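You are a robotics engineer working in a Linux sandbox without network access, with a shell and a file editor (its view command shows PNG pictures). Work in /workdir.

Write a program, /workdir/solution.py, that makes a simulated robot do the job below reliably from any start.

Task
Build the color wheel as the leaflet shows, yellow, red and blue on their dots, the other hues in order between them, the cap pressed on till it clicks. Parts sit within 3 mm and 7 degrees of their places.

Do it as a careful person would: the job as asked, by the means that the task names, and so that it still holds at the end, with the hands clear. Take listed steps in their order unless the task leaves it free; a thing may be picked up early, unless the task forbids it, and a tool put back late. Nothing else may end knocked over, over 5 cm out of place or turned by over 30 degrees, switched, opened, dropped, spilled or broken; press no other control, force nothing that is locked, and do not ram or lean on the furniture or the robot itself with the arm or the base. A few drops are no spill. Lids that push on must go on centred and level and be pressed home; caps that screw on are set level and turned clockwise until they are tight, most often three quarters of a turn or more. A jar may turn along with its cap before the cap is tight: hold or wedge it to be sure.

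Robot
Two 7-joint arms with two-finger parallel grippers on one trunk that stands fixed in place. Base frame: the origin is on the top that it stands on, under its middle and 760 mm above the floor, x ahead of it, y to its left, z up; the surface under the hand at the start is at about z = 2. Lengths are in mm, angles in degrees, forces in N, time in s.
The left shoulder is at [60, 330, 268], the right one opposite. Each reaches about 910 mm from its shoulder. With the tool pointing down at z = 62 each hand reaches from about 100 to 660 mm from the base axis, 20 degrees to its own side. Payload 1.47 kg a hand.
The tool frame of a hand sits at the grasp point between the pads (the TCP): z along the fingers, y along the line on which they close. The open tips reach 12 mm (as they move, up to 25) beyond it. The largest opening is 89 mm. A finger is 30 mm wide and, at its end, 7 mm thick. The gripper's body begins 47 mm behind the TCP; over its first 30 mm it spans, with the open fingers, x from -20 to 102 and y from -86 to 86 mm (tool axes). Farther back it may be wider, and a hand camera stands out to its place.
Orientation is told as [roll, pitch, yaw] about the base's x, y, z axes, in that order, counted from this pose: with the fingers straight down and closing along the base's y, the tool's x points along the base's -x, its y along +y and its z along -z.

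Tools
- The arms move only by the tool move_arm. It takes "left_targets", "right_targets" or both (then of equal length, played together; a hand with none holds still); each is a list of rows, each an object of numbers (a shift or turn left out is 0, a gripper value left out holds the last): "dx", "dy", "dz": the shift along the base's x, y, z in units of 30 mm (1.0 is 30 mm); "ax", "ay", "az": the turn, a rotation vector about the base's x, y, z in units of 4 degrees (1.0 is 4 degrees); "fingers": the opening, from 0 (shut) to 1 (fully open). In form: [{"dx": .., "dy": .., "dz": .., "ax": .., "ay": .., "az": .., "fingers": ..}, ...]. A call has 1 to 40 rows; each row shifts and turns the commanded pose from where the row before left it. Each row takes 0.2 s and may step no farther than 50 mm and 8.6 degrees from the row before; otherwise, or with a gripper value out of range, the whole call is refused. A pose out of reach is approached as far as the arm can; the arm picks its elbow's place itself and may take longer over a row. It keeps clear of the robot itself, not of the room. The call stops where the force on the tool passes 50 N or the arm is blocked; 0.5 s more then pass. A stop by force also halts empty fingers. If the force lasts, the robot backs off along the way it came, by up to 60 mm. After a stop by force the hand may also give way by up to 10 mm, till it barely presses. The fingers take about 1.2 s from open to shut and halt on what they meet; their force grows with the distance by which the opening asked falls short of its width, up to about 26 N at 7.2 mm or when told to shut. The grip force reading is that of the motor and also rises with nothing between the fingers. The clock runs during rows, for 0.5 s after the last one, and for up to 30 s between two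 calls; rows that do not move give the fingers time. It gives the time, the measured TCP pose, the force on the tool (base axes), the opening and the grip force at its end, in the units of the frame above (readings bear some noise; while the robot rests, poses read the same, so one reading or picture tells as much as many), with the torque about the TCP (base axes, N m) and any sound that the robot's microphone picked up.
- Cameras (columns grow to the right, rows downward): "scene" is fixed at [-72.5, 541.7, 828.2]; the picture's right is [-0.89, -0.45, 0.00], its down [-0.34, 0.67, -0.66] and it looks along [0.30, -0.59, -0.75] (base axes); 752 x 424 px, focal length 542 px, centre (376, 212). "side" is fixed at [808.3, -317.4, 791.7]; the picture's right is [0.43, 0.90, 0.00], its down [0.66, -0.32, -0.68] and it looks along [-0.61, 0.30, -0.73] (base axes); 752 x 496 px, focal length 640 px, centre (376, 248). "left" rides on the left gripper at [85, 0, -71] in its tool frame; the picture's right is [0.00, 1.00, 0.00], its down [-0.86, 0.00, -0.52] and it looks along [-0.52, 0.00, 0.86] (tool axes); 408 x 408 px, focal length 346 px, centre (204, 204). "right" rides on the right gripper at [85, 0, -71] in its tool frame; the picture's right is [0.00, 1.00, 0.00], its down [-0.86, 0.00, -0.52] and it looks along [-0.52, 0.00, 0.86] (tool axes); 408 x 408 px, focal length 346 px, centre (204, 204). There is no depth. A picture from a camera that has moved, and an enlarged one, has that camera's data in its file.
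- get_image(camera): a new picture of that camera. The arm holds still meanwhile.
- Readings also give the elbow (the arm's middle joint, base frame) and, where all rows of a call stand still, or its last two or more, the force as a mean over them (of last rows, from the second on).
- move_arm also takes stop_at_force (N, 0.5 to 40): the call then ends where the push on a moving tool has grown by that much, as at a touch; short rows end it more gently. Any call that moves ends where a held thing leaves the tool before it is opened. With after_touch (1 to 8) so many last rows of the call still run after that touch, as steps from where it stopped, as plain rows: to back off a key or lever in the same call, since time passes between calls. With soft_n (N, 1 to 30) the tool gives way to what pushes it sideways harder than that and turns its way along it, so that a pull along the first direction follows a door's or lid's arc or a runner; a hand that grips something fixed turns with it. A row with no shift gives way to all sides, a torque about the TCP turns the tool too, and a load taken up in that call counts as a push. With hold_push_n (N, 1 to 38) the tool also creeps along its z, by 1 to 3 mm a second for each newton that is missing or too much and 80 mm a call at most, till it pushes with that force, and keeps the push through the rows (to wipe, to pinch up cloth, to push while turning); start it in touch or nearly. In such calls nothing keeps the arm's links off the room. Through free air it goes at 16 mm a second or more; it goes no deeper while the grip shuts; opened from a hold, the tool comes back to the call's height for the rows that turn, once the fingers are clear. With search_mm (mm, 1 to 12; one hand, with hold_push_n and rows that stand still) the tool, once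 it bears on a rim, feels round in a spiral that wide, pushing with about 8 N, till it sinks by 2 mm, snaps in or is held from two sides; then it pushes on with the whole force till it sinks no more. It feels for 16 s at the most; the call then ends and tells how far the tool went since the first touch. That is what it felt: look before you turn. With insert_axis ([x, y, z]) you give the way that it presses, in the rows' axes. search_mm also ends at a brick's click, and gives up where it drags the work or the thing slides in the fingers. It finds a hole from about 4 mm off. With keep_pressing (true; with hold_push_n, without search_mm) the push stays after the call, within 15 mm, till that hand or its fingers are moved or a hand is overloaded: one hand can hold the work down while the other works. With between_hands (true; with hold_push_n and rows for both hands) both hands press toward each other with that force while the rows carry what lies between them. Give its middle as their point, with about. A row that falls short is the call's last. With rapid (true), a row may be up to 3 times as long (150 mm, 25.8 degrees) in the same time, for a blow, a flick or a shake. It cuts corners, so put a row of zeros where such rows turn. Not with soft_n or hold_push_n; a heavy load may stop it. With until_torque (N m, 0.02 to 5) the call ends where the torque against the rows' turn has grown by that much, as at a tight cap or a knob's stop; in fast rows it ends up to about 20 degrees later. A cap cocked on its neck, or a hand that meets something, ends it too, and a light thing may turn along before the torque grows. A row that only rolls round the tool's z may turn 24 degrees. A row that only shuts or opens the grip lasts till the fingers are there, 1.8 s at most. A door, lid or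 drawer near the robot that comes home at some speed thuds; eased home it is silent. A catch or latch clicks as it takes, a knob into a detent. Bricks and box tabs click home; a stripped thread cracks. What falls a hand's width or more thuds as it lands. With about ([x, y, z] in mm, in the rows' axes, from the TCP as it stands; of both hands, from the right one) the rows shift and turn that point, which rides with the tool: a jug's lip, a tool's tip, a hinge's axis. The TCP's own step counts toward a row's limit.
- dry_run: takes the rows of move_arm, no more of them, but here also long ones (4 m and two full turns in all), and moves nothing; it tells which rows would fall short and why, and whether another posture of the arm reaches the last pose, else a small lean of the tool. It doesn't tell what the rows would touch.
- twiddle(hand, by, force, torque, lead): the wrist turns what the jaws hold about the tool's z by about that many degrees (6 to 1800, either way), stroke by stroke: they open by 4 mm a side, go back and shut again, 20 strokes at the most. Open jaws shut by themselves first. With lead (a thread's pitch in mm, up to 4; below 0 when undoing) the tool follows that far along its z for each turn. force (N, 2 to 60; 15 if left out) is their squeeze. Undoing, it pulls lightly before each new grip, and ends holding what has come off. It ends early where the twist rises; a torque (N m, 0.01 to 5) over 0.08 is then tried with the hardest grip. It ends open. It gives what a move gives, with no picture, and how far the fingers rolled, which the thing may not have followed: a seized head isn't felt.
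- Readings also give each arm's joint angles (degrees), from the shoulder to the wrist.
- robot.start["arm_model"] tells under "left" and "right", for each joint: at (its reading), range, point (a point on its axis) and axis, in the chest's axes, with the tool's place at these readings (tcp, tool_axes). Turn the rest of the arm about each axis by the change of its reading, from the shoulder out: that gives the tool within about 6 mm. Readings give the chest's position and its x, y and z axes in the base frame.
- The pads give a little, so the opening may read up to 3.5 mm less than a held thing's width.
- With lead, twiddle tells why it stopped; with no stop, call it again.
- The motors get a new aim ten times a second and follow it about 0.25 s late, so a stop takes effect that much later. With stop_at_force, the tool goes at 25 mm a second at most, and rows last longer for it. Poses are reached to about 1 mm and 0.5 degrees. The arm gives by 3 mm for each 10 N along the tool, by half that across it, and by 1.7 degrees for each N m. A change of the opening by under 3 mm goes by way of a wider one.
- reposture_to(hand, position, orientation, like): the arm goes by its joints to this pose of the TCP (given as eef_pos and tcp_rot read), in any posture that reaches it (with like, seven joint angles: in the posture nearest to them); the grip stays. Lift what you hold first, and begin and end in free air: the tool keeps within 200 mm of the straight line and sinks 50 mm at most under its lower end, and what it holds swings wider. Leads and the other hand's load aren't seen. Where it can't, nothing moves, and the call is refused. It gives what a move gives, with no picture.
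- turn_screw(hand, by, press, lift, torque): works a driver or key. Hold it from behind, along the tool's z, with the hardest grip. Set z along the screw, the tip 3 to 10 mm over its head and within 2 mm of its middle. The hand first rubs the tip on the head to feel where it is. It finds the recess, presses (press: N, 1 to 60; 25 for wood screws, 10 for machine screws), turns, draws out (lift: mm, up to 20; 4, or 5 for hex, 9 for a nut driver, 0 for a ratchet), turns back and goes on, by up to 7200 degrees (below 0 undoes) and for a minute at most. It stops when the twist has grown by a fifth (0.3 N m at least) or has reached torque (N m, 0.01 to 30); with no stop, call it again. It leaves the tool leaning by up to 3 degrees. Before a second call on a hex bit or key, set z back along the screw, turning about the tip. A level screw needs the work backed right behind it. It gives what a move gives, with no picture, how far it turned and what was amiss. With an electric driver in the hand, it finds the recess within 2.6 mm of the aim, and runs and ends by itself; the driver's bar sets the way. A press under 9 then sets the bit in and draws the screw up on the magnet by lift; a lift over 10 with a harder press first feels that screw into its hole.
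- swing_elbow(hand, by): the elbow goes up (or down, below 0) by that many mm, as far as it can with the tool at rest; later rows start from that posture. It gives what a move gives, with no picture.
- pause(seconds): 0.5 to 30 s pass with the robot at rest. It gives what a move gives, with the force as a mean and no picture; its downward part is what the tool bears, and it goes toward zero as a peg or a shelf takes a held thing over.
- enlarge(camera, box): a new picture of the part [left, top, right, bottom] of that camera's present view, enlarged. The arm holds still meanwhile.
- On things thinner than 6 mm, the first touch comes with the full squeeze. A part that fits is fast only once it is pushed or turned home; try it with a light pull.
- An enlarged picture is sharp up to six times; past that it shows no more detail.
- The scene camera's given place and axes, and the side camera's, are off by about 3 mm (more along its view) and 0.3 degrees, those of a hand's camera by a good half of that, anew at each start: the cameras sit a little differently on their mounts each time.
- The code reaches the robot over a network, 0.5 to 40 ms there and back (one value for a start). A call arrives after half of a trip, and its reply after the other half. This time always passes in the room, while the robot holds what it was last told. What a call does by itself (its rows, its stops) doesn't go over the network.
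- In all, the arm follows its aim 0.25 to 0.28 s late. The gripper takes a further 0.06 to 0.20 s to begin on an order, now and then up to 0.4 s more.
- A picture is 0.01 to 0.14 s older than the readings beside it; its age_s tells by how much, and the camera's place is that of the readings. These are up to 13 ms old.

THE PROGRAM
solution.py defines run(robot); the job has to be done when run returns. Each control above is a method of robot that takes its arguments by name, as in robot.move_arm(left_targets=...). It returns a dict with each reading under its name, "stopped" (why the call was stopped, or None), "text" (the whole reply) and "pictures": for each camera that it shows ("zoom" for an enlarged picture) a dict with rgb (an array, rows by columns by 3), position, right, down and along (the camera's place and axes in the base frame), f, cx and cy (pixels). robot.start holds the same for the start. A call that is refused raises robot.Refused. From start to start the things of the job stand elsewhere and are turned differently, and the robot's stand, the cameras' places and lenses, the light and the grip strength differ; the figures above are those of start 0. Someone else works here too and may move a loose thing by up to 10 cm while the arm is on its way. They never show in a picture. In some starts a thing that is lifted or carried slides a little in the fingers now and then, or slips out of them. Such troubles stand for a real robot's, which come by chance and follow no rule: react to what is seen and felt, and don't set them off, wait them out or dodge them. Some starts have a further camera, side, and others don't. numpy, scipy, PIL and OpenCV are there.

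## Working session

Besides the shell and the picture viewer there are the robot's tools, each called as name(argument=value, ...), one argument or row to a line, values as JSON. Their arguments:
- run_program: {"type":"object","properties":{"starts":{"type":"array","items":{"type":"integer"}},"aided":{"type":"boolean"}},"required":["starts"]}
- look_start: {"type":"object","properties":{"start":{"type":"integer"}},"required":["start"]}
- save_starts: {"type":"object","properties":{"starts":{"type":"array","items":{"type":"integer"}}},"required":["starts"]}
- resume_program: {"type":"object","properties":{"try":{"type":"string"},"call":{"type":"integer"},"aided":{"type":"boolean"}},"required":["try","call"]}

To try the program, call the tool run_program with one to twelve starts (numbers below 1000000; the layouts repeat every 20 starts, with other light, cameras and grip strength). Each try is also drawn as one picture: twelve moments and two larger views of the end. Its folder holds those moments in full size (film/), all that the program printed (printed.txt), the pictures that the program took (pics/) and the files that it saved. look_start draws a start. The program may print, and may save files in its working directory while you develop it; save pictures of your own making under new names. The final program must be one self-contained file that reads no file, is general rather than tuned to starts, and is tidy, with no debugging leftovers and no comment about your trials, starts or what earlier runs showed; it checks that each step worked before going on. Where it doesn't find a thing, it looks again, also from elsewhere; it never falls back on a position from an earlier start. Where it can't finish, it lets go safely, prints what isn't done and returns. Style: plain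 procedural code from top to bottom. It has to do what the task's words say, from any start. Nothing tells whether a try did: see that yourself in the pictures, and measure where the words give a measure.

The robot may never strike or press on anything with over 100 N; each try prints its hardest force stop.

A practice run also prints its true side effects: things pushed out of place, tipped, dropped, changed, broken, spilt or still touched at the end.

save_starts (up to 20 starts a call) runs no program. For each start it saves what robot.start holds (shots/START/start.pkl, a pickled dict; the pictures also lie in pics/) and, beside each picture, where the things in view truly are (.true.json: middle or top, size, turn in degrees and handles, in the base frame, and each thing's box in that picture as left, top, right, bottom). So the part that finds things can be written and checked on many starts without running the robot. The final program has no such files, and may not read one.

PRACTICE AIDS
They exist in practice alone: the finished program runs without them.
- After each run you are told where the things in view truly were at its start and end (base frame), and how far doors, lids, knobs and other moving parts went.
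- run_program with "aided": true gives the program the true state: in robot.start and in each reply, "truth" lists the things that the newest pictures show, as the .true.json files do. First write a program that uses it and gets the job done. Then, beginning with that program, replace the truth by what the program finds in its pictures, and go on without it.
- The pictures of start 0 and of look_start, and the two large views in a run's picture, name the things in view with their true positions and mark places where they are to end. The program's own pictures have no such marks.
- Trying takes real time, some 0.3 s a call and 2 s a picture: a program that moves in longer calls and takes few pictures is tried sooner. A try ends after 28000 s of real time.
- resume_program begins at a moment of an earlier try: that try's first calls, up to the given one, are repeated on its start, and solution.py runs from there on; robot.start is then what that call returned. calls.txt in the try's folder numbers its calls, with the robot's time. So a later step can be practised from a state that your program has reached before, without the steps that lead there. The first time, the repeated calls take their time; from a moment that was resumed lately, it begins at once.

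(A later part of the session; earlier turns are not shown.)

```bash
cd /workdir; cat src/p2_vision.py src/p3_find.py
```

```text
# ---------------------------------------------------------------- fitting shapes to pictures

TABLE, TRAY_TOP = 1.8, 10.0
MOUNT, GAIN = {}, {}


def camera_given(picture):
    u, _, v = np.linalg.svd(np.array([picture['right'], picture['down'], picture['along']], float).T)
    return frame(u @ v, picture['position'])


def make_view(picture, hand, tool, width):
    """A hand camera's picture, with the fingers that hide part of it."""
    fingers = [box((-half, half), (s * (width / 2 - .3), s * (width / 2 + out)), (-60, fingertip(width) - back))
               for s in (-1, 1) for half, out, back in ((15.5, 7.5, 0), (10, 13.5, 12.5), (15, 52, 38))]
    view = {'rgb': cv2.GaussianBlur((picture['rgb'] * GAIN[hand] / 255).astype(np.float32), (0, 0), .7), 'hand': hand,
            'tool': tool, 'f': picture['f'], 'centre': np.array([picture['cx'], picture['cy']]) - .5,
            'fingers': [moved_faces(tool, faces(f)) for f in fingers]}
    size = view['rgb'].shape[1::-1]
    grid = np.stack(np.meshgrid(*[(np.arange(68) + .5) * n / 68 - .5 for n in size]), -1).reshape(-1, 2)
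    hidden = crosses(np.tile(camera(view)[:3, 3], (len(grid), 1)), 300 * rays(view, grid), view['fingers'])
    view['clear'] = cv2.resize(1 - hidden.reshape(68, 68).astype(np.float32), size)
    return view


def fingertip(width):
    """How far the tips reach beyond the tool's point at this opening."""
    return np.interp(width, (0, 30, 50, 70, 89), (25, 25, 23, 19, 12))


def moved_faces(pose, planes):
    normals = planes[:, :3] @ pose[:3, :3].T
    return np.c_[normals, planes[:, 3] - normals @ pose[:3, 3]]


def camera(view):
    return view['tool'] @ MOUNT[view['hand']]


def project(view, points):
    """Pixels and depths of points."""
    local = place(inverse(camera(view)), points)
    depth = np.maximum(local[..., 2], 1e-3)
    return view['centre'] + view['f'] * local[..., :2] / depth[..., None], depth


def rays(view, pixels):
    flat = (np.asarray(pixels, float) - view['centre']) / view['f']
    return np.concatenate([flat, np.ones(flat.shape[:-1] + (1,))], -1) @ camera(view)[:3, :3].T


def in_picture(view, pixels, margin=0):
    return ((pixels >= margin) & (pixels <= np.array(view['rgb'].shape[1::-1]) - 1 - margin)).all(-1)


def pick(image, pixels):
    """The image's values at a two-dimensional array of pixels."""
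    return cv2.remap(image, pixels.astype(np.float32), None, cv2.INTER_LINEAR, borderMode=cv2.BORDER_REPLICATE)


def crosses(starts, steps, solids):
    """Which of the segments pass through one of the solids, given by their faces."""
    hit = np.zeros(len(starts), bool)
    for planes in solids:
        height, rate = starts @ planes[:, :3].T + planes[:, 3], steps @ planes[:, :3].T
        at = -height / np.where(rate == 0, 1e-12, rate)
        hit |= np.where(rate < 0, at, 0).max(1, initial=0) < np.where(rate >= 0, at, 1).min(1, initial=1)
    return hit


def likeness(paint, rgb):
    """From 0 to 1: how well colors match a paint's hue and saturation."""
    hsv = cv2.cvtColor(rgb, cv2.COLOR_RGB2HSV)
    off = np.abs((hsv[..., 0] - paint.hue + 180) % 360 - 180)
    return (np.clip(2 - 1.5 * off / paint.spread, 0, 1) * np.clip((hsv[..., 1] - paint.least) / .1 + .5, 0, 1)
            * np.clip((paint.most - hsv[..., 1]) / .1 + .5, 0, 1))


def visible_edges(view, form, pose, others=()):
    """The edge samples that a view shows: points, pieces of edge, outward directions, and which are outline."""
    point, piece, a, b = form['edges'].transpose(1, 0, 2)
    eye = camera(view)[:3, 3]
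    back = place(inverse(pose), [eye]) - point
    front_a, front_b = (a * back).sum(1) > 0, (b * back).sum(1) > 0
    contour = front_a != front_b
    keep = contour | (front_a & front_b & form['sharp'])
    keep &= in_picture(view, project(view, place(pose, point))[0], 4)
    point, piece, back, contour = point[keep], piece[keep], back[keep], contour[keep]
    outward = unit(np.cross(piece, back))
    outward *= np.where((outward * (a + b)[keep]).sum(1) < 0, -1, 1)[:, None]
    beside = point + .3 * outward * contour[:, None] + .3 * unit(back)
    world = place(pose, point)
    keep = ~crosses(beside, back, form['faces']) & ~crosses(world, eye - world, view['fingers'] + list(others))
    outline = contour & ~crosses(beside, -back, form['faces'])
    return world[keep], piece[keep] @ pose[:3, :3].T, outward[keep] @ pose[:3, :3].T, outline[keep]


def match_edges(view, form, pose, paint, reach, others=()):
    """Looks across each visible edge, up to reach mm, for the nearest clear step in color.

    Gives the points, their outward directions, the mm that they are off, the step's strength from 0 to 1,
    the length of edge that each stands for, and the size of a pixel there."""
    point, piece, outward, outline = visible_edges(view, form, pose, others)
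    if len(point) == 0:
        return None
    pixel, depth = project(view, point)
    grain = depth / view['f']
    span = np.maximum(reach, 2 * grain)
    steps = np.linspace(-1.5, 1.5, 37)
    across = project(view, point + outward)[0] - pixel
    line = pixel[:, None] + (span[:, None] * steps)[..., None] * across[:, None]
    lag = (np.maximum(grain, span / 12)[:, None] * across)[:, None]
    inner, outer = pick(view['rgb'], line - lag), pick(view['rgb'], line + lag)
    change = outer - inner
    change -= .55 * change.mean(2, keepdims=True)
    step = np.linalg.norm(change, axis=2) / ((inner + outer).mean((1, 2))[:, None] + .08)
    gate = np.ones_like(step)
    if paint:
        paint = paint._replace(spread=1.7 * paint.spread, least=paint.least - .05, most=paint.most + .05)
        inside, outside = pick(view['rgb'], line - 2 * lag), pick(view['rgb'], line + 2 * lag)
        tint = np.linalg.norm(unit(outside + .01) - unit(inside + .01), axis=2)
        lighter = np.log((inside.mean(2) + .01) / (outside.mean(2) + .01))
        unlike = np.max([1.05 - likeness(paint, outside), tint / .08 - 1, paint.shade * lighter / .1], 0)
        gate = likeness(paint, inside) * np.where(outline[:, None], np.clip(unlike, .25 * (paint.shade > 0), 1), .5)
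    peak = (step >= np.roll(step, 1, 1)) & (step > np.roll(step, -1, 1)) & (np.abs(steps) < 1.4)
    strength = gate * step / (step + .03) * peak
    best, rows = (strength * np.sqrt(step) * np.exp(-steps ** 2)).argmax(1), np.arange(len(point))
    left, middle, right = step[rows, best - 1], step[rows, best], step[rows, (best + 1) % 37]
    off = span * (steps[best] + np.clip((left - right) / (2 * (left + right - 2 * middle) - 1e-9), -1, 1) / 12)
    length = np.linalg.norm(np.cross(piece, unit(camera(view)[:3, 3] - point)), axis=1) * np.where(outline, 1, .5)
    return point, outward, off, strength[rows, best], length, grain


def edge_weights(match, reach):
    _, _, off, strength, length, grain = match
    noise = np.hypot(.15, .4 * grain)
    return strength * length / 6 / noise ** 2 / (1 + (off / np.maximum(reach / 2, 1.5 * noise)) ** 2) ** 2


def slopes(match, axes):
    """How far each edge moves outward per mm along and per degree about the axes."""
    point, outward = match[:2]
    return np.c_[outward @ axes[:3, :3], np.radians(np.cross(point - axes[:3, 3], outward)) @ axes[:3, :3]]


def fit(views, form, pose, paint, play, reaches=(4, 3, 2, 1.5, 1, .7, .7), others=(), axes=None):
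    """Moves a shape till its edges meet those in the views. play: how far it may be off, along and about the axes.

    Gives the pose and the share of its visible edges that the views bear out."""
    axes = pose if axes is None else axes
    stiffness, moved, local = np.diag(1 / np.array(play, float) ** 2), np.zeros(6), inverse(axes) @ pose
    share = 0
    for reach in reaches:
        normal, pull, found, total = stiffness.copy(), -stiffness @ moved, 0, 1e-9
        for view in views:
            match = match_edges(view, form, pose, paint, reach, others)
            if match:
                _, _, off, strength, length, grain = match
                slope = slopes(match, axes @ shift(*moved[:3]))
                weighted = slope.T * edge_weights(match, reach)
                normal, pull = normal + weighted @ slope, pull + weighted @ off
                found += (length * np.minimum(1, 1.5 * strength) * np.exp(-(off / np.hypot(.6, grain)) ** 2)).sum()
                total += length.sum()
        step = np.linalg.solve(normal, pull)
        moved = twist(shift(*(moved[:3] + step[:3])) @ turn(*step[3:]) @ turn(*moved[3:]))
        pose, share = axes @ untwist(moved) @ local, found / total
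    return pose, share


def support(views, part, pose, others=()):
    """The share of a part's edges that the views bear out at a pose."""
    return fit(views, part['shape'], pose, part['paint'], [.01] * 6, (1,), others)[1]


def calibrate(views, pose):
    """Fits the base and the small errors of both cameras' mounts together."""
    stiffness = np.diag(1 / np.r_[[20, 20, 1, 2, 2, 20], np.tile([2, 2, 2, .15, .15, .15], 2)] ** 2)
    moved, blocks = np.r_[0, 0, pose[2, 3] - TABLE, np.zeros(15)], {'left': slice(6, 12), 'right': slice(12, 18)}
    for reach in (5, 4, 3, 3, 2, 2, 1.5, 1, 1, .7, .7):
        normal, pull = stiffness.copy(), -stiffness @ moved
        for view in views:
            match = match_edges(view, BASE, pose, None, reach)
            if match:
                slope = np.zeros((len(match[0]), 18))
                slope[:, :6], slope[:, blocks[view['hand']]] = slopes(match, pose), -slopes(match, camera(view))
                weighted = .15 * slope.T * edge_weights(match, reach)
                normal, pull = normal + weighted @ slope, pull + weighted @ match[2]
        step = np.linalg.solve(normal, pull)
        moved, pose = moved + step, pose @ untwist(step[:6])
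        for hand, block in blocks.items():
            MOUNT[hand] = MOUNT[hand] @ untwist(step[block])
    return pose


def balance(views, pose):
    """Takes each camera's color cast out of the views and of all later ones, by the wood of the base at this pose."""
    spots = place(pose, np.c_[circle(OUTER, 12), np.full(12, FLOOR)])
    for hand in GAIN:
        own = [view for view in views if view['hand'] == hand]
        colors = [color for view in own for spot, color in zip(spots, pick(view['rgb'], project(view, spots[None])[0])[0])
                  if sees(view, spot, 5)]
        if len(colors) > 8:
            GAIN[hand] = np.clip(WOOD / np.median(colors / np.mean(colors, 1, keepdims=True), 0), .82, 1.2)
        for view in own:
            view['rgb'] *= GAIN[hand]


# ---------------------------------------------------------------- finding things

NEAR, FAR, SIDE, PLAN = 50, 470, 700, 2.0
LEAFLET_WIDTH = 430


def on_level(view, pixels, z):
    eye, ray = camera(view)[:3, 3], rays(view, pixels)
    return eye + ray * ((z - eye[2]) / np.minimum(ray[..., 2:], -1e-3))


def sees(view, point, radius):
    """Whether a level disc lies in the picture and clear of the fingers."""
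    pixels = project(view, point + np.c_[circle(radius, 8), np.zeros(8)])[0]
    return in_picture(view, pixels, 2).all() and pick(view['clear'], pixels[None]).min() > .5


def level_grid(z):
    return np.stack(np.meshgrid(np.arange(NEAR, FAR, PLAN), np.arange(-SIDE, SIDE, PLAN), z, indexing='ij'), -1)[:, :, 0]


def top_view(views, grid, images=None):
    """The mean of the views, or of other images of the same, on a grid of points; and where any of them sees it."""
    total, count = np.zeros(grid.shape[:2] + (3,)), np.full(grid.shape[:2] + (1,), 1e-3)
    for view, image in zip(views, images or [view['rgb'] for view in views]):
        pixels = project(view, grid)[0]
        seen = (in_picture(view, pixels, 2) * pick(view['clear'], pixels))[..., None]
        total, count = total + seen * pick(image, pixels), count + seen
    return (total / count).astype(np.float32), count[..., 0] > .5


def shade_steps(colors, axis, length):
    """The step in color along one axis of a top view, averaged over so many mm along the other."""
    shade, cells = np.log(colors + .05), int(length / PLAN)
    return cv2.blur(np.roll(shade, -2, axis) - np.roll(shade, 2, axis), (1, cells) if axis else (cells, 1))


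def find_leaflet(views):
    """The middle of the leaflet's bright foot."""
    grid = level_grid(TABLE)
    colors, seen = top_view(views, grid)
    usable = (cv2.erode(seen.astype(np.uint8), np.ones((7, 1), np.uint8), borderValue=0) > 0) & (grid[..., 0] > 300)
    rise = np.clip(shade_steps(colors, 0, 20).mean(2), -.5, 1) * usable
    return grid.reshape(-1, 3)[cv2.blur(rise, (int(LEAFLET_WIDTH / PLAN), 3)).argmax()]


def find_trays(views, foot):
    """The poses of the two trays before the leaflet, as far as they are found."""
    half_x, half_y = (TRAY['corners'].max(0)[:2] / PLAN).astype(int)
    scores, spots, yaws = [], [], (0, -4, 4, -8, 8)
    for yaw in yaws:
        grid = place(turn(z=yaw), level_grid(TRAY_TOP) - (250, 0, 0)) + (250, 0, 0)
        colors, seen = top_view(views, grid)
        score = -8 * cv2.blur(np.minimum(np.abs(cv2.Laplacian(np.log(colors.mean(2) + .05), -1)), .1), (2 * half_y - 8, 2 * half_x - 8))
        for axis, half, other in ((0, half_x, half_y), (1, half_y, half_x)):
            step = shade_steps(colors, axis, 2 * other * PLAN)
            step = np.sqrt(np.linalg.norm(step - .7 * step.mean(2, keepdims=True), axis=2))
            score += np.roll(step, half, axis) + np.roll(step, -half, axis)
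        whole = cv2.erode(seen.astype(np.uint8), np.ones((2 * half_x + 7, 2 * half_y + 7), np.uint8), borderValue=0)
        scores.append(np.where((whole > 0) & (grid[..., 0] < foot - 90), score, -np.inf))
        spots.append(grid)
    scores, spots, trays = np.array(scores), np.array(spots), []
    for _ in range(2):
        best = np.unravel_index(scores.argmax(), scores.shape)
        pose, share = fit(views, TRAY, shift(*spots[best]) @ turn(z=yaws[best[0]]), None, (15, 15, .01, .001, .001, 3), (6, 4, 3, 2, 1.5))
        trays += [pose] if share > .35 else []
        scores[np.abs(spots[..., 1] - pose[1, 3]) < 300] = -np.inf
    return trays


def find_base(views):
    """The likeliest pose of the base, from its dots or the pieces on them."""
    grid, yaws = level_grid(RIM), range(0, 360, 4)
    paints = [PAINTS[hue]._replace(spread=1.3 * PAINTS[hue].spread) for hue in ('yellow', 'blue', 'red')]
    painted = [np.dstack([likeness(paint, view['rgb']) for paint in paints]) for view in views]
    maps = cv2.GaussianBlur(top_view(views, grid, painted)[0], (0, 0), 2.5).transpose(2, 0, 1) + .1
    scores = np.array([np.prod([np.roll(one, -np.round(r * way / PLAN).astype(int), (0, 1))
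                                for one, way in zip(maps, circle(1, 3, yaw)) for r in (INNER, OUTER)], 0) for yaw in yaws])
    found = []
    for _ in range(4):
        k, i, j = np.unravel_index(scores.argmax(), scores.shape)
        scores[:, np.linalg.norm(grid - grid[i, j], axis=2) < 60] = 0
        found.append(fit([view for view in views if sees(view, grid[i, j], 25)], BASE,
                         shift(*grid[i, j, :2], TABLE) @ turn(z=yaws[k]), None, (20, 20, 2, 1, 1, 10), (8, 6, 5, 4, 3, 2, 2, 1.5)))
    return max(found, key=lambda one: one[1])[0]


def disc(across):
    return cv2.getStructuringElement(cv2.MORPH_ELLIPSE, (int(across / 2) * 2 + 1,) * 2)


def pixel_size(view):
    return np.linalg.norm(on_level(view, view['centre'], 18) - camera(view)[:3, 3]) / view['f']


def presence(view, paint):
    """From 0 to 1 for each pixel: how much it looks like the paint."""
    like = likeness(paint, view['rgb']) * view['clear']
    if not paint.shade:
        return like
    brush = disc(36 / pixel_size(view))
    if paint.shade > 0:
        light = np.log(view['rgb'].min(2) + .02)
        ring = brush - cv2.erode(brush, disc(3), borderValue=0)
        contrast = cv2.morphologyEx(light, cv2.MORPH_OPEN, disc(7 / pixel_size(view))) - cv2.dilate(light, ring)
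        return like * np.clip(contrast / .25, 0, 1)
    light = np.log(view['rgb'].max(2) + .02)
    return like * np.clip((cv2.morphologyEx(light, cv2.MORPH_CLOSE, brush) - light) / .2 - .75, 0, 1)


def blobs(view, part):
    """Patches of about the part's size and color: where each lies, its outline, and whether it is cut off."""
    least, most, thin = {'center': (700, 4200, 12), 'pointer': (300, 1800, 3)}.get(part['kind'], (350, 2000, 10))
    mask = (presence(view, part['paint']) > .5).astype(np.uint8)
    brush = disc(thin / pixel_size(view))
    mask = cv2.morphologyEx(mask, cv2.MORPH_CLOSE, np.ones((3, 3), np.uint8))
    mask &= cv2.dilate(cv2.morphologyEx(mask, cv2.MORPH_OPEN, brush), brush)
    border = cv2.erode((view['clear'] > .5).astype(np.uint8), np.ones((5, 5), np.uint8), borderValue=0) == 0
    found = []
    for contour in cv2.findContours(mask, cv2.RETR_EXTERNAL, cv2.CHAIN_APPROX_NONE)[0]:
        outline, moments = contour[:, 0], cv2.moments(contour)
        if moments['m00'] > 8:
            point = on_level(view, np.array([moments['m10'], moments['m01']]) / moments['m00'], 18)
            area = moments['m00'] * (project(view, [point])[1][0] / view['f']) ** 2
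            if least < area < most and NEAR < point[0] < FAR and abs(point[1]) < SIDE:
                found.append({'view': view, 'point': point, 'outline': outline,
                              'cut': border[outline[:, 1], outline[:, 0]].any()})
    return found


def attitudes():
    """Ways in which a part may lie, in classes from flat to upside down."""
    classes = [[(0, 0)], [(t, a) for t in (13, 26, 40) for a in range(0, 360, 30)],
               [(t, a) for t in (65, 90) for a in range(0, 360, 30)],
               [(t, a) for t in (115, 140) for a in range(0, 360, 30)] + [(180, 0)]]
    return [(Rotation.from_euler('z', [[yaw] for yaw in range(0, 360, 8) for _ in tilts], degrees=True)
             * Rotation.from_euler('zxz', [(-a, t, a) for t, a in tilts] * 45, degrees=True)).as_matrix()
            for tilts in classes]


ATTITUDES = attitudes()


def guesses_from(group, form):
    """For each class of attitude, the poses whose outlines best touch those of the blobs."""
    normals, offsets = [], []
    for blob in group:
        view, ways = blob['view'], circle(1, 20)
        ends = blob['outline'][(blob['outline'] @ ways.T).argmax(0)] + .5 * ways
        normal = unit(np.cross(rays(view, ends + ways[:, ::-1] * (-1, 1)), rays(view, ends)))
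        normals.append(normal)
        offsets.append(normal @ camera(view)[:3, 3])
    normals, offsets = np.concatenate(normals + [[(0, 0, -1)]]), np.concatenate(offsets + [[-6]])
    weights = np.r_[np.ones(len(offsets) - 1), .3]
    guesses = []
    for rank, turns in enumerate(ATTITUDES):
        reach = np.concatenate([((normals @ some) @ form['corners'].T).max(2) for some in np.array_split(turns, 15)])
        origin = np.linalg.lstsq(normals * weights[:, None], ((offsets - reach) * weights).T, rcond=None)[0].T
        miss = (offsets - reach - origin @ normals.T)[:, :-1]
        cost = np.log1p(((miss - np.clip(np.median(miss, 1, keepdims=True), -1, 1)) / 1.5) ** 2).mean(1)
        for _ in range(2 if rank < 2 else 1):
            best = cost.argmin()
            guesses.append((cost[best] + .04 * rank, frame(turns[best], origin[best])))
            cost = np.where((turns * turns[best]).sum((1, 2)) > 2.5, 9, cost)
    return sorted(guesses, key=lambda guess: guess[0])


def middle(part, pose=None):
    return place(part['pose'] if pose is None else pose, [(0, 0, part['shape']['corners'][:, 2].max() / 2)])[0]


def lowest(part, pose):
    return place(pose, part['shape']['corners'])[:, 2].min()


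def settle(views, part, pose, reaches=(3, 2, 1.5, 1, .7, .7), others=()):
    """Fits a part at rest; one that is nearly level is taken to lie flat."""
    axes, flat = frame(origin=middle(part, pose)), (15, 15, 5, .2, .2, 20)
    play = 15, 15, 5, 10, 10, 20
    pose, share = fit(views, part['shape'], pose, part['paint'], play, reaches, others, axes)
    if tilt(pose) < 8:
        level = frame(Rotation.align_vectors([(0, 0, 1)], [pose[:3, 2]])[0].as_matrix() @ pose[:3, :3], pose[:3, 3])
        level, as_good = fit(views, part['shape'], level, part['paint'], flat, reaches[-3:], others)
        if as_good > share - .03:
            pose, share, play = level, as_good, flat
    if part['on_pin']:  # Shade spoils these parts' dull colors, so their bare edges count as much.
        pose, bare = fit(views, part['shape'], pose, None, play, reaches[-3:], others, frame(origin=middle(part, pose)))
        share = min((share + bare) / 2, 2 * share)
    return pose, share


def footing(part, pose):
    """The mm by which a part would sink into the table, a tray or the base, and by which it would float above them."""
    corners = place(pose, part['shape']['corners'])[:, None] + box((-3, 3), (-3, 3), (0,))
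    ground = WORLD['room'][cell_of(corners)]
    ground[ground > TRAY_TOP + 2] = TABLE
    ground[np.linalg.norm(corners[..., :2] - WORLD['base'][:2, 3], axis=-1) < 88] = TABLE + FLOOR
    depth = ground - corners[..., 2]
    return max(depth.min(1).max(), 0), max(-depth.max(), 0)


def misplacement(part, pose):
    """The mm and the degrees by which a pose is off the part's home."""
    home, period = WORLD['base'] @ part['home'], HANDLES[part['kind']].alike
    off = min((inverse(home) @ one for one in alike(part, pose)), key=tilt)
    yaw = (np.degrees(np.arctan2(off[1, 0], off[0, 0])) + period / 2) % period - period / 2
    return np.linalg.norm(off[:3, 3]), max(tilt(off), abs(yaw) * (period > 15))


def at_home(part, pose):
    distance, angle = misplacement(part, pose)
    return distance < 2.4 and angle < 5


def rated(part, pose, share):
    """A pose with the share of edges that bear it out, less if the part would hardly lie so."""
    if at_home(part, pose):
        return share + .08, pose
    sunk, afloat = footing(part, pose)
    doubt = .06 * (tilt(pose) > 8) + .04 * (tilt(pose) > 55) + .04 * max(sunk - 1.5, 0) + np.clip(.01 * (afloat - 2), 0, .12)
    return (share - doubt) * (afloat < 70), shift(z=sunk) @ pose


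def by_outline(views, part, wanted):
    """Places where blobs show what may be a large part, each with the poses that it may have there."""
    left = [blob for view in views for blob in blobs(view, part) if wanted(blob['point'])]
    while left:
        seed = min(left, key=lambda blob: blob['cut'])
        close = [np.linalg.norm(blob['point'] - seed['point']) < 20 for blob in left]
        group, left = list(itertools.compress(left, close)), [b for b, c in zip(left, close) if not c]
        group = [blob for blob in group if not blob['cut']] or group
        if 3 * len(group) >= sum(sees(view, seed['point'], 8) for view in views):
            guesses = guesses_from(group, part['shape'])
            yield seed['point'], [pose for cost, pose in guesses if cost < guesses[0][0] + (1 if part['paint'].shade else .25)]


def by_spot(views, part, wanted):
    """Places where the views agree on a spot of a small round part's color, each with the poses that it may have there."""
    images = [np.dstack([presence(view, part['paint'])] * 3) for view in views]
    grids = np.array([level_grid(z) for z in (10, 17, 24, 33)])
    means = [top_view(views, grid, images)[0][..., 0] ** 2 for grid in grids]
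    scores = np.array([cv2.GaussianBlur(mean, (0, 0), 4 / PLAN) - cv2.GaussianBlur(mean, (0, 0), 14 / PLAN) for mean in means])
    scores *= wanted(grids)
    attitudes = [np.eye(4), turn(y=180)] + [turn(z=yaw) @ turn(y=lean) for lean, step in ((40, 60), (90, 30)) for yaw in range(0, 360, step)]
    least = max(.03, .25 * scores.max())
    for _ in range(6):
        if scores.max() > least:
            point = grids.reshape(-1, 3)[scores.argmax()]
            scores[np.linalg.norm(grids[..., :2] - point[:2], axis=-1) < 16] = 0
            yield point, [shift(*point - middle(part, attitude)) @ attitude for attitude in attitudes]


def sightings(views, part, near=np.zeros(3), within=np.inf, others=()):
    """Where the part may be in the views: (how well it fits, pose), the best first."""
    search, found = by_spot if part['kind'] in ('collar', 'cap') else by_outline, []
    for point, guesses in search(views, part, lambda points: np.linalg.norm(points[..., :2] - near[:2], axis=-1) < within):
        showing = [view for view in views if sees(view, point, 8)]
        if len(showing) > 1:
            tried = [rated(part, *settle(showing, part, guess, (4, 3, 2, 1.5, 1), others)) for guess in guesses]
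            found.append(max(tried, key=lambda one: one[0]))
    return sorted(found, key=lambda one: -one[0])
```

```bash
cd /workdir; cat src/p5_table.py; cat dbg.py dev.py an.py lg.sh; cat t14.py
```

```text
# ---------------------------------------------------------------- getting to know the table

def slope_beyond(foot):
    """The heights to keep above for a leaflet that leans back from this x."""
    return np.clip(1.9 * (map_cells()[..., 0] - foot), 0, 290).astype(np.float32)


def views_of(hand, point, distance, radius=None, slants=((0, 10), (20, 31))):
    """Views of a point from different sides, one for each group of slants."""
    views = []
    for some in slants:
        view = look(hand, np.array(point, float), distance, views, radius, some)
        views += [view] if view else []
    return views


def survey(distance=390, xs=(255,), ys=(460, 265, 70)):
    """Views of the whole table."""
    WORLD['views'] = [view for hand in ('right', 'left') for y in ys for x in xs
                      for view in views_of(hand, (x, y * SIDES[hand], TRAY_TOP), distance)]
    return WORLD['views']


def close_survey():
    return survey(270, (170, 310), (540, 420, 300, 180, 60))


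def map_room(views):
    """The height map of all but the kit: the leaflet, the trays, and room for the low things round them."""
    foot, middle_y, _ = find_leaflet(views)
    WORLD['trays'] = find_trays(views, foot)
    x, y = map_cells().transpose(2, 0, 1)
    room = np.maximum(bare_room(), np.where(np.abs(y - middle_y) < LEAFLET_WIDTH / 2 + 25, slope_beyond(foot - 8), slope_beyond(foot + 70)))
    if len(WORLD['trays']) < 2:
        WORLD['room'] = np.maximum(room, CLUTTER)
        return
    corners = [place(tray, TRAY['corners']) for tray in WORLD['trays']]
    ys = np.concatenate(corners)[:, 1]
    for tray in corners:
        stamp(room, tray)
    WORLD['room'] = np.where((x > foot - 8) | (y < ys.min() - 12) | (y > ys.max() + 12), np.maximum(room, CLUTTER), room)


def hiding(without=None):
    """The faces of what may hide an edge of a part, or else of the base."""
    solids = [(part['pose'], planes) for part in WORLD['parts'] for planes in part['shape']['faces']
              if part is not without and part['pose'] is not None]
    if without is not None:
        solids += [(WORLD['base'], planes) for planes in [faces(BASE_BODY)] + BASE['faces']]
    return [moved_faces(pose, planes) for pose, planes in solids]


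def set_base(pose):
    """Takes the base to be at this pose, with the parts that are in it."""
    for part in WORLD['parts']:
        if part['done']:
            part['pose'] = pose @ inverse(WORLD['base']) @ part['pose']
    WORLD['base'] = pose


def study_base(hands, *guesses):
    """Tries one way after another to guess the base's pose. Gives close views of it from the first that holds."""
    for guess in guesses:
        set_base(guess())
        centre = place(WORLD['base'], [(0, 0, RIM)])[0]
        close = [view for hand in hands for view in views_of(hand, centre, 215, None, ((0, 10), (45, 55), (15, 31)))]
        shares = [fit([view], BASE, WORLD['base'], None, (5, 5, 2, .5, .5, 4), (6, 4, 3, 2, 1.5, 1, 1), hiding())[1] for view in close]
        if len(shares) > 1 and np.median(shares) > .62:
            return close
    raise Stuck('the base was not found')


def follow_base(hands):
    """Finds the base anew: where it was, else near there, else anywhere. Gives close views of it."""
    last = WORLD['base']
    close = study_base(hands, lambda: last, lambda: find_base(views_of(hands[0], last[:3, 3], 390)), lambda: find_base(survey()))
    set_base(fit(close, BASE, WORLD['base'], None, (5, 5, .5, .2, .2, 4), (6, 4, 3, 2, 1.5, 1, .7, .7), hiding())[0])
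    return close


def nearest_first(point):
    """The hands, the one that is better placed for a point first."""
    return sorted(SIDES, key=lambda hand: np.linalg.norm(tool(hand)[:2, 3] - point[:2]) - point[1] * SIDES[hand])


def taken(part, pose):
    """Whether another part is known to lie there."""
    return any(other is not part and other['pose'] is not None and np.linalg.norm(middle(other) - middle(part, pose)) < 10
               for other in WORLD['parts'])


def close_up(part):
    """How many mm round a part its close views show."""
    return 95 if part['kind'] == 'pointer' else 65


def inspect(part, guess, again=True):
    """Looks closely for a part at and near a pose. Gives how well it fits, its pose and the views."""
    def judged(pose):
        return rated(part, *settle(views, part, pose, others=others))

    def best():
        return max([one for one in found if not taken(part, one[1])], key=lambda one: one[0], default=(0, guess))

    point, views, others, home = middle(part, guess), [], hiding(part), WORLD['base'] @ part['home']
    for hand in nearest_first(point):
        if len(views) < 2:
            views += views_of(hand, point, 215, close_up(part), ((0, 10), (31, 45)))
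    found = [judged(pose) for pose in (guess, home) if np.linalg.norm(middle(part, pose) - point) < 45]
    if best()[0] < .8:
        found += sightings(views, part, point, 80, others)
        found.append(judged(shift(z=-footing(part, best()[1])[1]) @ best()[1]))
    share, pose = best()
    if again and share > .25 and np.linalg.norm((middle(part, pose) - point)[:2]) > 20:
        return inspect(part, pose, False)
    return share, pose, views


def likely_poses(views, part):
    return [pose for share, pose in sightings(views, part) if share > .2 and not taken(part, pose)][:4]


def locate(part):
    """Finds a part: where it was last seen, else where the survey shows it, else in new and closer surveys."""
    best = (0, None, []) if part['pose'] is None else inspect(part, part['pose'])
    for views in (lambda: WORLD['views'], resurvey, close_survey):
        if best[0] > .68:
            break
        for guess in likely_poses(views(), part):
            if best[0] <= .68:
                best = max(best, inspect(part, guess), key=lambda one: one[0])
        if best[0] > .55:
            break
    if best[0] < .4:
        raise Stuck(f"the {part['name']} was not found")
    _, part['pose'], part['views'] = best


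def note_parts(views):
    """Notes where the views show the parts that are still to go in."""
    loose = [part for part in WORLD['parts'] if not part['done']]
    for part in loose:
        part['pose'] = None
    for part in loose:
        part['pose'] = next(iter(likely_poses(views, part)), None)


def resurvey():
    """Looks over the whole table again, for things may have been moved."""
    follow_base(nearest_first(WORLD['base'][:3, 3])[:1])
    note_parts(survey())
    return WORLD['views']


def begin(robot):
    """Maps the table, finds the base and the parts, and corrects the hand cameras."""
    ROBOT.update(link=robot, now=robot.start, arms=robot.start['arm_model'], sounds='',
                 chest=np.array(robot.start['chest position'], float))
    WORLD.update(base=None, parts=kit(), failed=[], room=np.maximum(bare_room(), slope_beyond(350)))
    for hand in SIDES:
        MOUNT[hand], GAIN[hand] = inverse(tool(hand)) @ camera_given(robot.start['pictures'][hand]), np.ones(3)
        drive(hand, [shift(z=max(0, 350 - tool(hand)[2, 3])) @ tool(hand)], rest=0)
    map_room(survey())
    close = study_base(SIDES, lambda: find_base(WORLD['views']), lambda: find_base(close_survey()))
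    set_base(calibrate(close + WORLD['views'], WORLD['base']))
    balance(close + WORLD['views'], WORLD['base'])
    map_room(WORLD['views'])
    note_parts(WORLD['views'])



# ======== development only
import pickle as _pk, time as _time, functools as _ft
np.set_printoptions(suppress=True,linewidth=250,precision=1)
_N={'v':0,'c':0}; _LOG=open('log.txt','w')
def _log(*a):
    print('[%d %.0f]'%(_N['c'],ROBOT['now']['t'] if 'now' in ROBOT else 0),*a,file=_LOG,flush=True)
_call=call
def call(control,**k):
    try: r=_call(control,**k)
    except Exception as e: _log('   ! refused',control,str(e)[:80],np.round(k.get('position',0)),np.round(k.get('like',0))); raise
    if control!='dry_run': _N['c']+=1
    if r.get('truth'): _N['truth']=r['truth']
    odd=[l[:150] for l in r['text'].split('\n') if not l.startswith('stopped') and any(w in l for w in ('reach','sound','heard','short','click','thud','search','sank','sunk'))]
    st=r.get('stopped') or ''
    if (st and 'as much as was asked' not in st) or odd or _N.get('all'): _log('   !',control,st[:110],odd,_N.get('all') and [(h,reading(h,'eef_pos'),reading(h,'contact_force')) for h in SIDES if HELD[h]],_N.get('all') and [x for x in r if x[:4] not in ('left','righ')])
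    return r
_mv=make_view
def make_view(picture,hand,tl,width):
    v=_mv(picture,hand,tl,width); _N['v']+=1; v['id']=_N['v']
    p=dict(picture,hand=hand,tool=tl,width=width,truth=_N.get('truth'),mount=dict(MOUNT),gain=dict(GAIN),call=_N['c'],held=HELD[hand] and HELD[hand]['held'],base=WORLD.get('base'),poses={q['name']:q['pose'] for q in WORLD['parts']})
    _pk.dump(p,open('v%03d.pkl'%_N['v'],'wb')); return v
def _wrap(name,fmt):
    if name not in globals(): return
    f=globals()[name]
    @_ft.wraps(f)
    def g(*a,**k):
        t=_time.process_time(); r=f(*a,**k); s=fmt(r,*a,**k)
        if s is not None: _log(name,s,'(%.1fs)'%(_time.process_time()-t) if _time.process_time()-t>1 else '')
        return r
    globals()[name]=g
def _p(T): return None if T is None else '%s y%.1f t%.1f'%(T[:3,3].round(1),np.degrees(np.arctan2(T[1,0],T[0,0])),tilt(T))
_wrap('travel',lambda r,h,goal,*a,**k: None if r and abs(reading(h,'joint angles')[2])<25 else '%s %s to %s at %s q %s want %s'%(h,r,_p(goal),_p(tool(h)),reading(h,'joint angles').round(),postures(h,goal[None])[0][0].round()))
_wrap('look',lambda r,h,P,d,*a,**k: '%s %s %s -> %s'%(h,np.round(P),d,r and r['id']))
_wrap('calibrate',lambda r,v,p:'%s share %.2f L %s R %s'%(_p(r),fit(v,BASE,r,None,[.1]*6,(1,))[1],MOUNT['left'][:3,3].round(1),MOUNT['right'][:3,3].round(1)))

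_wrap('map_room',lambda r,v:'trays %s'%[_p(t) for t in WORLD['trays']])
def _tr(part):
    t=[t for t in _N.get('truth') or [] if t['name']==part['name']]
    return 'true %s y%s t%s'%(t[0]['centre'],(t[0]['yaw']+270)%360-180,t[0].get('tilt')) if t else ''
_wrap('inspect',lambda r,p,*g:'%s %.2f %s mid %s v%s %s'%(p['name'],r[0],_p(r[1]),r[1] is not None and middle(p,r[1]).round(1),[v['id'] for v in r[2]],_tr(p)))
_wrap('plan',lambda r,p:'%s %s lean %.0f pitch %.0f c%s rest %s'%(p['name'],r[0],tilt(r[1]@r[2]@DOWN),twist(r[2]@DOWN)[4] if 0 else tilt(r[2]@DOWN),place(inverse(r[2]),[(0,0,16)])[0].round(),_p(r[3])))
_wrap('support',lambda r,v,p,pose,*a:'%.2f v%s %s'%(r,[x['id'] for x in v],_p(pose)) if len(v)==1 else None)
_wrap('feel',lambda r,h,g,*a:None if HELD[h] or r<1 else 'short %.1f F%s'%(r,reading(h,'contact_force')))
_wrap('take_hold',lambda r,h,p,g:'%s w%.1f'%(r,reading(h,'width')))
_mh=measure_held; _fit=fit
def fit(*a,**k):
    r=_fit(*a,**k); _N['fit']=r; _N['sh']=_N.get('sh',[])[-30:]+[r[1]]; _N['fits']=_N.get('fits',0)+1; return r
def measure_held(hand,part):
    b=part['held'].copy(); n=_N.get('fits',0); r=_mh(hand,part); T=shift(z=20)
    _log('held v%d'%_N['v'],r,'w%.1f'%reading(hand,'width'),'s%s n%d'%(np.round(100*np.array(_N['sh'][n-_N['fits']:][1:4:2])).astype(int),_N['fits']-n),'moved',twist(inverse(T)@part['held']@inverse(b)@T).round(1),'off',twist(inverse(WORLD['base']@part['home'])@carried(hand)).round(1)); return r
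_wrap('base_in_place',lambda r,h,p:'%s %.2f %s'%(r,_N['fit'][1],twist(inverse(WORLD['base'])@_N['fit'][0]).round(1)))
_wrap('follow_base',lambda r,h:'%s %.2f'%(_p(WORLD['base']),_N['fit'][1]))
_wrap('locate',lambda r,p:'%s %.1f mm %.1f deg %s'%(p['name'],*misplacement(p,p['pose']),twist(inverse(WORLD['base']@p['home'])@p['pose']).round(1)[:5] if misplacement(p,p['pose'])[0]<20 else ''))
_wrap('hover',lambda r,h,p,t:None if r is not None else 'NONE gap %s'%[clearance(obstacles(),(x@inverse(p['held']))[None],HANDLES[p['kind']].width+6).round(1) for x,_ in t[:3]])
_wrap('lower',lambda r,h,t,*a:'high %.1f off %s F%s'%(r,twist(inverse(t)@carried(h))[[0,1,5]],reading(h,'contact_force')))
_wrap('search',lambda r,h,*t:'high %.1f %s'%(r,''))
_wrap('put_aside',lambda r,h,p,*t:_p(p['pose']))
_wrap('resurvey',lambda r:'')
_wrap('note_parts',lambda r,v:'missing %s'%[p['name'] for p in WORLD['parts'] if p['pose'] is None])
_wrap('install',lambda r,p:'DONE '+p['name'])
_wrap('press',lambda r,h,f:'%s F%s z%.1f'%(clicked(),reading(h,'contact_force'),tool(h)[2,3]))
_wrap('press_cap',lambda r,p:repr(ROBOT['sounds']))
_wrap('swivel',lambda r,h,p:'')
_wrap('balance',lambda r,*a:str({h:g.round(2).tolist() for h,g in GAIN.items()}))
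_wrap('review',lambda r:'astray %s '%[p['name'] for p in r]+' '.join('%.1f/%.0f'%misplacement(p,p['pose']) for p in WORLD['parts'] if p['done'])+' s%s'%np.round(100*np.array(_N['st'][-sum(p['done'] for p in WORLD['parts']):])).astype(int))
_st=settle
def settle(*a,**k):
    r=_st(*a,**k); _N['st']=_N.get('st',[])[-30:]+[r[1]]; return r
import pickle,glob,time,sys,os
_src=''.join(open(f).read() for f in sorted(glob.glob('/workdir/src/p*.py')))
exec(compile(_src,'solution','exec'))
np.set_printoptions(suppress=True,linewidth=200,precision=2)
def lv(f,hand=None):
    p=pickle.load(open(f+'.pkl','rb'))
    if 'tool' not in p: p['tool']=frame(Rotation.from_euler('xyz',p['rot'],degrees=True).as_matrix()@np.diag([-1.,1,-1]),p['tcp'])
    GAIN.update(p.get('gain',{h:np.ones(3) for h in SIDES}))
    v=make_view(p,p.get('hand',hand),p['tool'],p['width']); v['p']=p; v['name']=f; return v
def draw(view,items,zoom=1,crop=None,others=()):
    im=np.ascontiguousarray((255*np.clip(view['rgb'],0,1)**.7).astype(np.uint8)[:,:,::-1]); o=np.zeros(2)
    if crop is not None:
        c,d=project(view,[crop[0]]); h=max(8,int(crop[1]*view['f']/d[0])); o=c[0].round()-h; zoom=crop[2]/(2*h)
        im=cv2.warpAffine(im,np.array([[zoom,0,(-o[0]+.5)*zoom-.5],[0,zoom,(-o[1]+.5)*zoom-.5]]),(crop[2],crop[2]),flags=cv2.INTER_CUBIC)
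    elif zoom!=1: im=cv2.resize(im,None,fx=zoom,fy=zoom,interpolation=cv2.INTER_CUBIC)
    for form,pose in items:
        P,_,_,ol=visible_edges(view,form,pose,others)
        for u,k in zip(project(view,P)[0],ol): cv2.circle(im,tuple((((u-o+.5)*zoom-.5)*8).round().astype(int)),7,(255,255,255) if k else (255,255,0),-1,cv2.LINE_AA,3)
    return im
def tile_up(ims,cols,out='/workdir/v/a.png'):
    H=max(i.shape[0] for i in ims);W_=max(i.shape[1] for i in ims); m=np.zeros((-(-len(ims)//cols)*H,cols*W_,3),np.uint8)
    for k,i in enumerate(ims): m[k//cols*H:k//cols*H+i.shape[0],k%cols*W_:k%cols*W_+i.shape[1]]=i
    cv2.imwrite(out,m)
def label(im,s): cv2.putText(im,str(s),(3,13),0,.42,(0,255,255),1); return im
def true_pose(t): return shift(t['centre'][0],t['centre'][1],t['centre'][2]-t['size'][2]/2)@turn(z=t['yaw']+90)
def lrun(d,ids=None):
    fs=sorted(glob.glob(d+'/v[0-9]*.pkl')); last=pickle.load(open(fs[-1],'rb')); MOUNT.update(last['mount'])
    if abs(MOUNT['left'][0,3])<20:
        if not os.path.exists(d+'/mount.pkl'):
            for f in fs[:12]: p=pickle.load(open(f,'rb')); MOUNT[p['hand']]=inverse(p['tool'])@camera_given(p)
            b=calibrate([lv(f[:-4]) for f in fs[:18]],last['base']); pickle.dump((dict(MOUNT),b),open(d+'/mount.pkl','wb'))
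        MOUNT.update(pickle.load(open(d+'/mount.pkl','rb'))[0])
    return [lv(f[:-4]) for f in fs if ids is None or int(f[-7:-4]) in ids]
MOUNT.update({h:frame(np.array([(0, 1, 0), (-.8554, 0, -.518), (-.518, 0, .8554)]).T, (85, 0, -71)) for h in SIDES}); LENS=MOUNT['left'].copy()
# an.py run [maxlines] [width]: show the parts that needed more than one plain go
import sys,re,glob
N=int(sys.argv[2]) if len(sys.argv)>2 else 30; W=int(sys.argv[3]) if len(sys.argv)>3 else 170
for d in sorted(glob.glob('runs/%s*'%sys.argv[1]),key=lambda s:int(s.split('start')[1])):
    L=[l.rstrip() for l in open(d+'/log.txt') if '] look' not in l]
    print('==',d[5:],L[-1].split(']')[0][1:],' '.join(open(d+'/printed.txt').read().split('\n')[-3:])[:120])
    blocks=[[]]
    for l in L:
        blocks[-1].append(l)
        if re.search(r'\] (install DONE|note_parts missing.*\n$|review)',l) or (len(blocks)==1 and 'note_parts' in l): blocks.append([])
    out=[]
    for k,b in enumerate(blocks):
        t='\n'.join(b)
        if k==0: out+=[l for l in b if '!' in l or 'travel' in l or ('missing' in l and '[]' not in l)]; continue
        if 'review' in t:
            out+=[l for l in b if 'astray []' not in l and 'follow_base' not in l]; continue
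        odd=t.count('] plan')!=1 or t.count('] inspect')!=2 or t.count('] hover') or t.count('] search') or 'False' in t or t.count('] lower')!=1 or '!' in t.replace("! move_arm  ['heard: snap']",'') or 'DONE' not in t
        if odd: out+=[l for l in b if not re.search(r'\] (locate|base_in_place True|install|support 0\.[6-9])',l)]+['']
    if N: print('\n'.join(re.sub(r' +',' ',l).replace('[ ','[')[:W] for l in out[:N]))
# lg.sh runprefix [n] : odd lines of each log
for d in runs/$1*; do echo "== $d $(tail -1 $d/calls.txt | cut -c1-20) $(tail -2 $d/printed.txt | cut -c1-200)"; grep -v "^\[[0-9 ]*\] look" $d/log.txt | cut -c1-${3:-200} | head -${2:-5}; done
from dev import *
st=pickle.load(open('shots/0/start.pkl','rb'))
WORLD['failed']=[]; ROBOT.update(now=st,arms=st['arm_model'],chest=np.array(st['chest position'],float))
def _p(T): return None if T is None else '%s y%.0f t%.0f'%(T[:3,3].round(1),np.degrees(np.arctan2(T[1,0],T[0,0])),tilt(T))
def world(s):
    f='v/w%d.pkl'%s
    if not os.path.exists(f):
        V=lrun('runs/012_start%d'%s); WORLD.update(base=V[-1]['p']['base'],parts=kit()); map_room(V[:12])
        for part in WORLD['parts']:
            fo=[o for o in sightings(V[:12],part) if not taken(part,o[1])]; part['pose']=fo[0][1] if fo else None
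        pickle.dump((WORLD['base'],WORLD['room'],WORLD['trays'],[p['pose'] for p in WORLD['parts']]),open(f,'wb'))
    b,r,t,P=pickle.load(open(f,'rb')); WORLD.update(base=b,room=r,trays=t,parts=kit())
    for p,q in zip(WORLD['parts'],P): p['pose']=q
def upto(name):
    for p in WORLD['parts']:
        if p['name']==name: return p
        p['pose']=WORLD['base']@p['home']
def diag(part,pose,n=4):
    h=HANDLES[part['kind']]; maps=obstacles(part); G=(TURNS[::h.closings//15][None]@PROFILES[part['kind']][0][:,None]).reshape(-1,4,4); P=pose@G
    k=tilt(P@DOWN)<62; P,G=P[k],G[k]; gap=clearance(maps,P,h.width+10)
    for hand in SIDES:
        q,sl=postures(hand,P); fc=forearm_clearance(maps,hand,q)
        print('  ',hand,len(P),'gap',(gap>1.2).sum(),'slack',(sl>4).sum(),'both',((gap>1.2)&(sl>4)).sum(),'all',((gap>1.2)&(sl>4)&(fc>0)).sum())
        for i in np.argsort(-np.minimum(gap,sl/2))[:n]: print('      lean %.0f pitch %.0f gap %.1f slack %.0f fore %.0f'%(tilt(P[i]@DOWN),tilt(G[i]@DOWN),gap[i],sl[i],fc[i]),q[i].round(),'z',P[i][:3,2].round(1),'x',P[i][:3,0].round(1))
if __name__=='__main__':
    print([ (j, r) for j,r in enumerate(st['arm_model']['left']['range'])]); print(np.array(st['arm_model']['left']['point']).round())
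    for s,name in ((14,'blue center piece'),(14,'violet tile'),(12,'violet tile'),(17,'amber tile')):
        world(s); p=upto(name); print(s,name,_p(p['pose']),p['pose'][:3,2]); diag(p,p['pose'],3)
```

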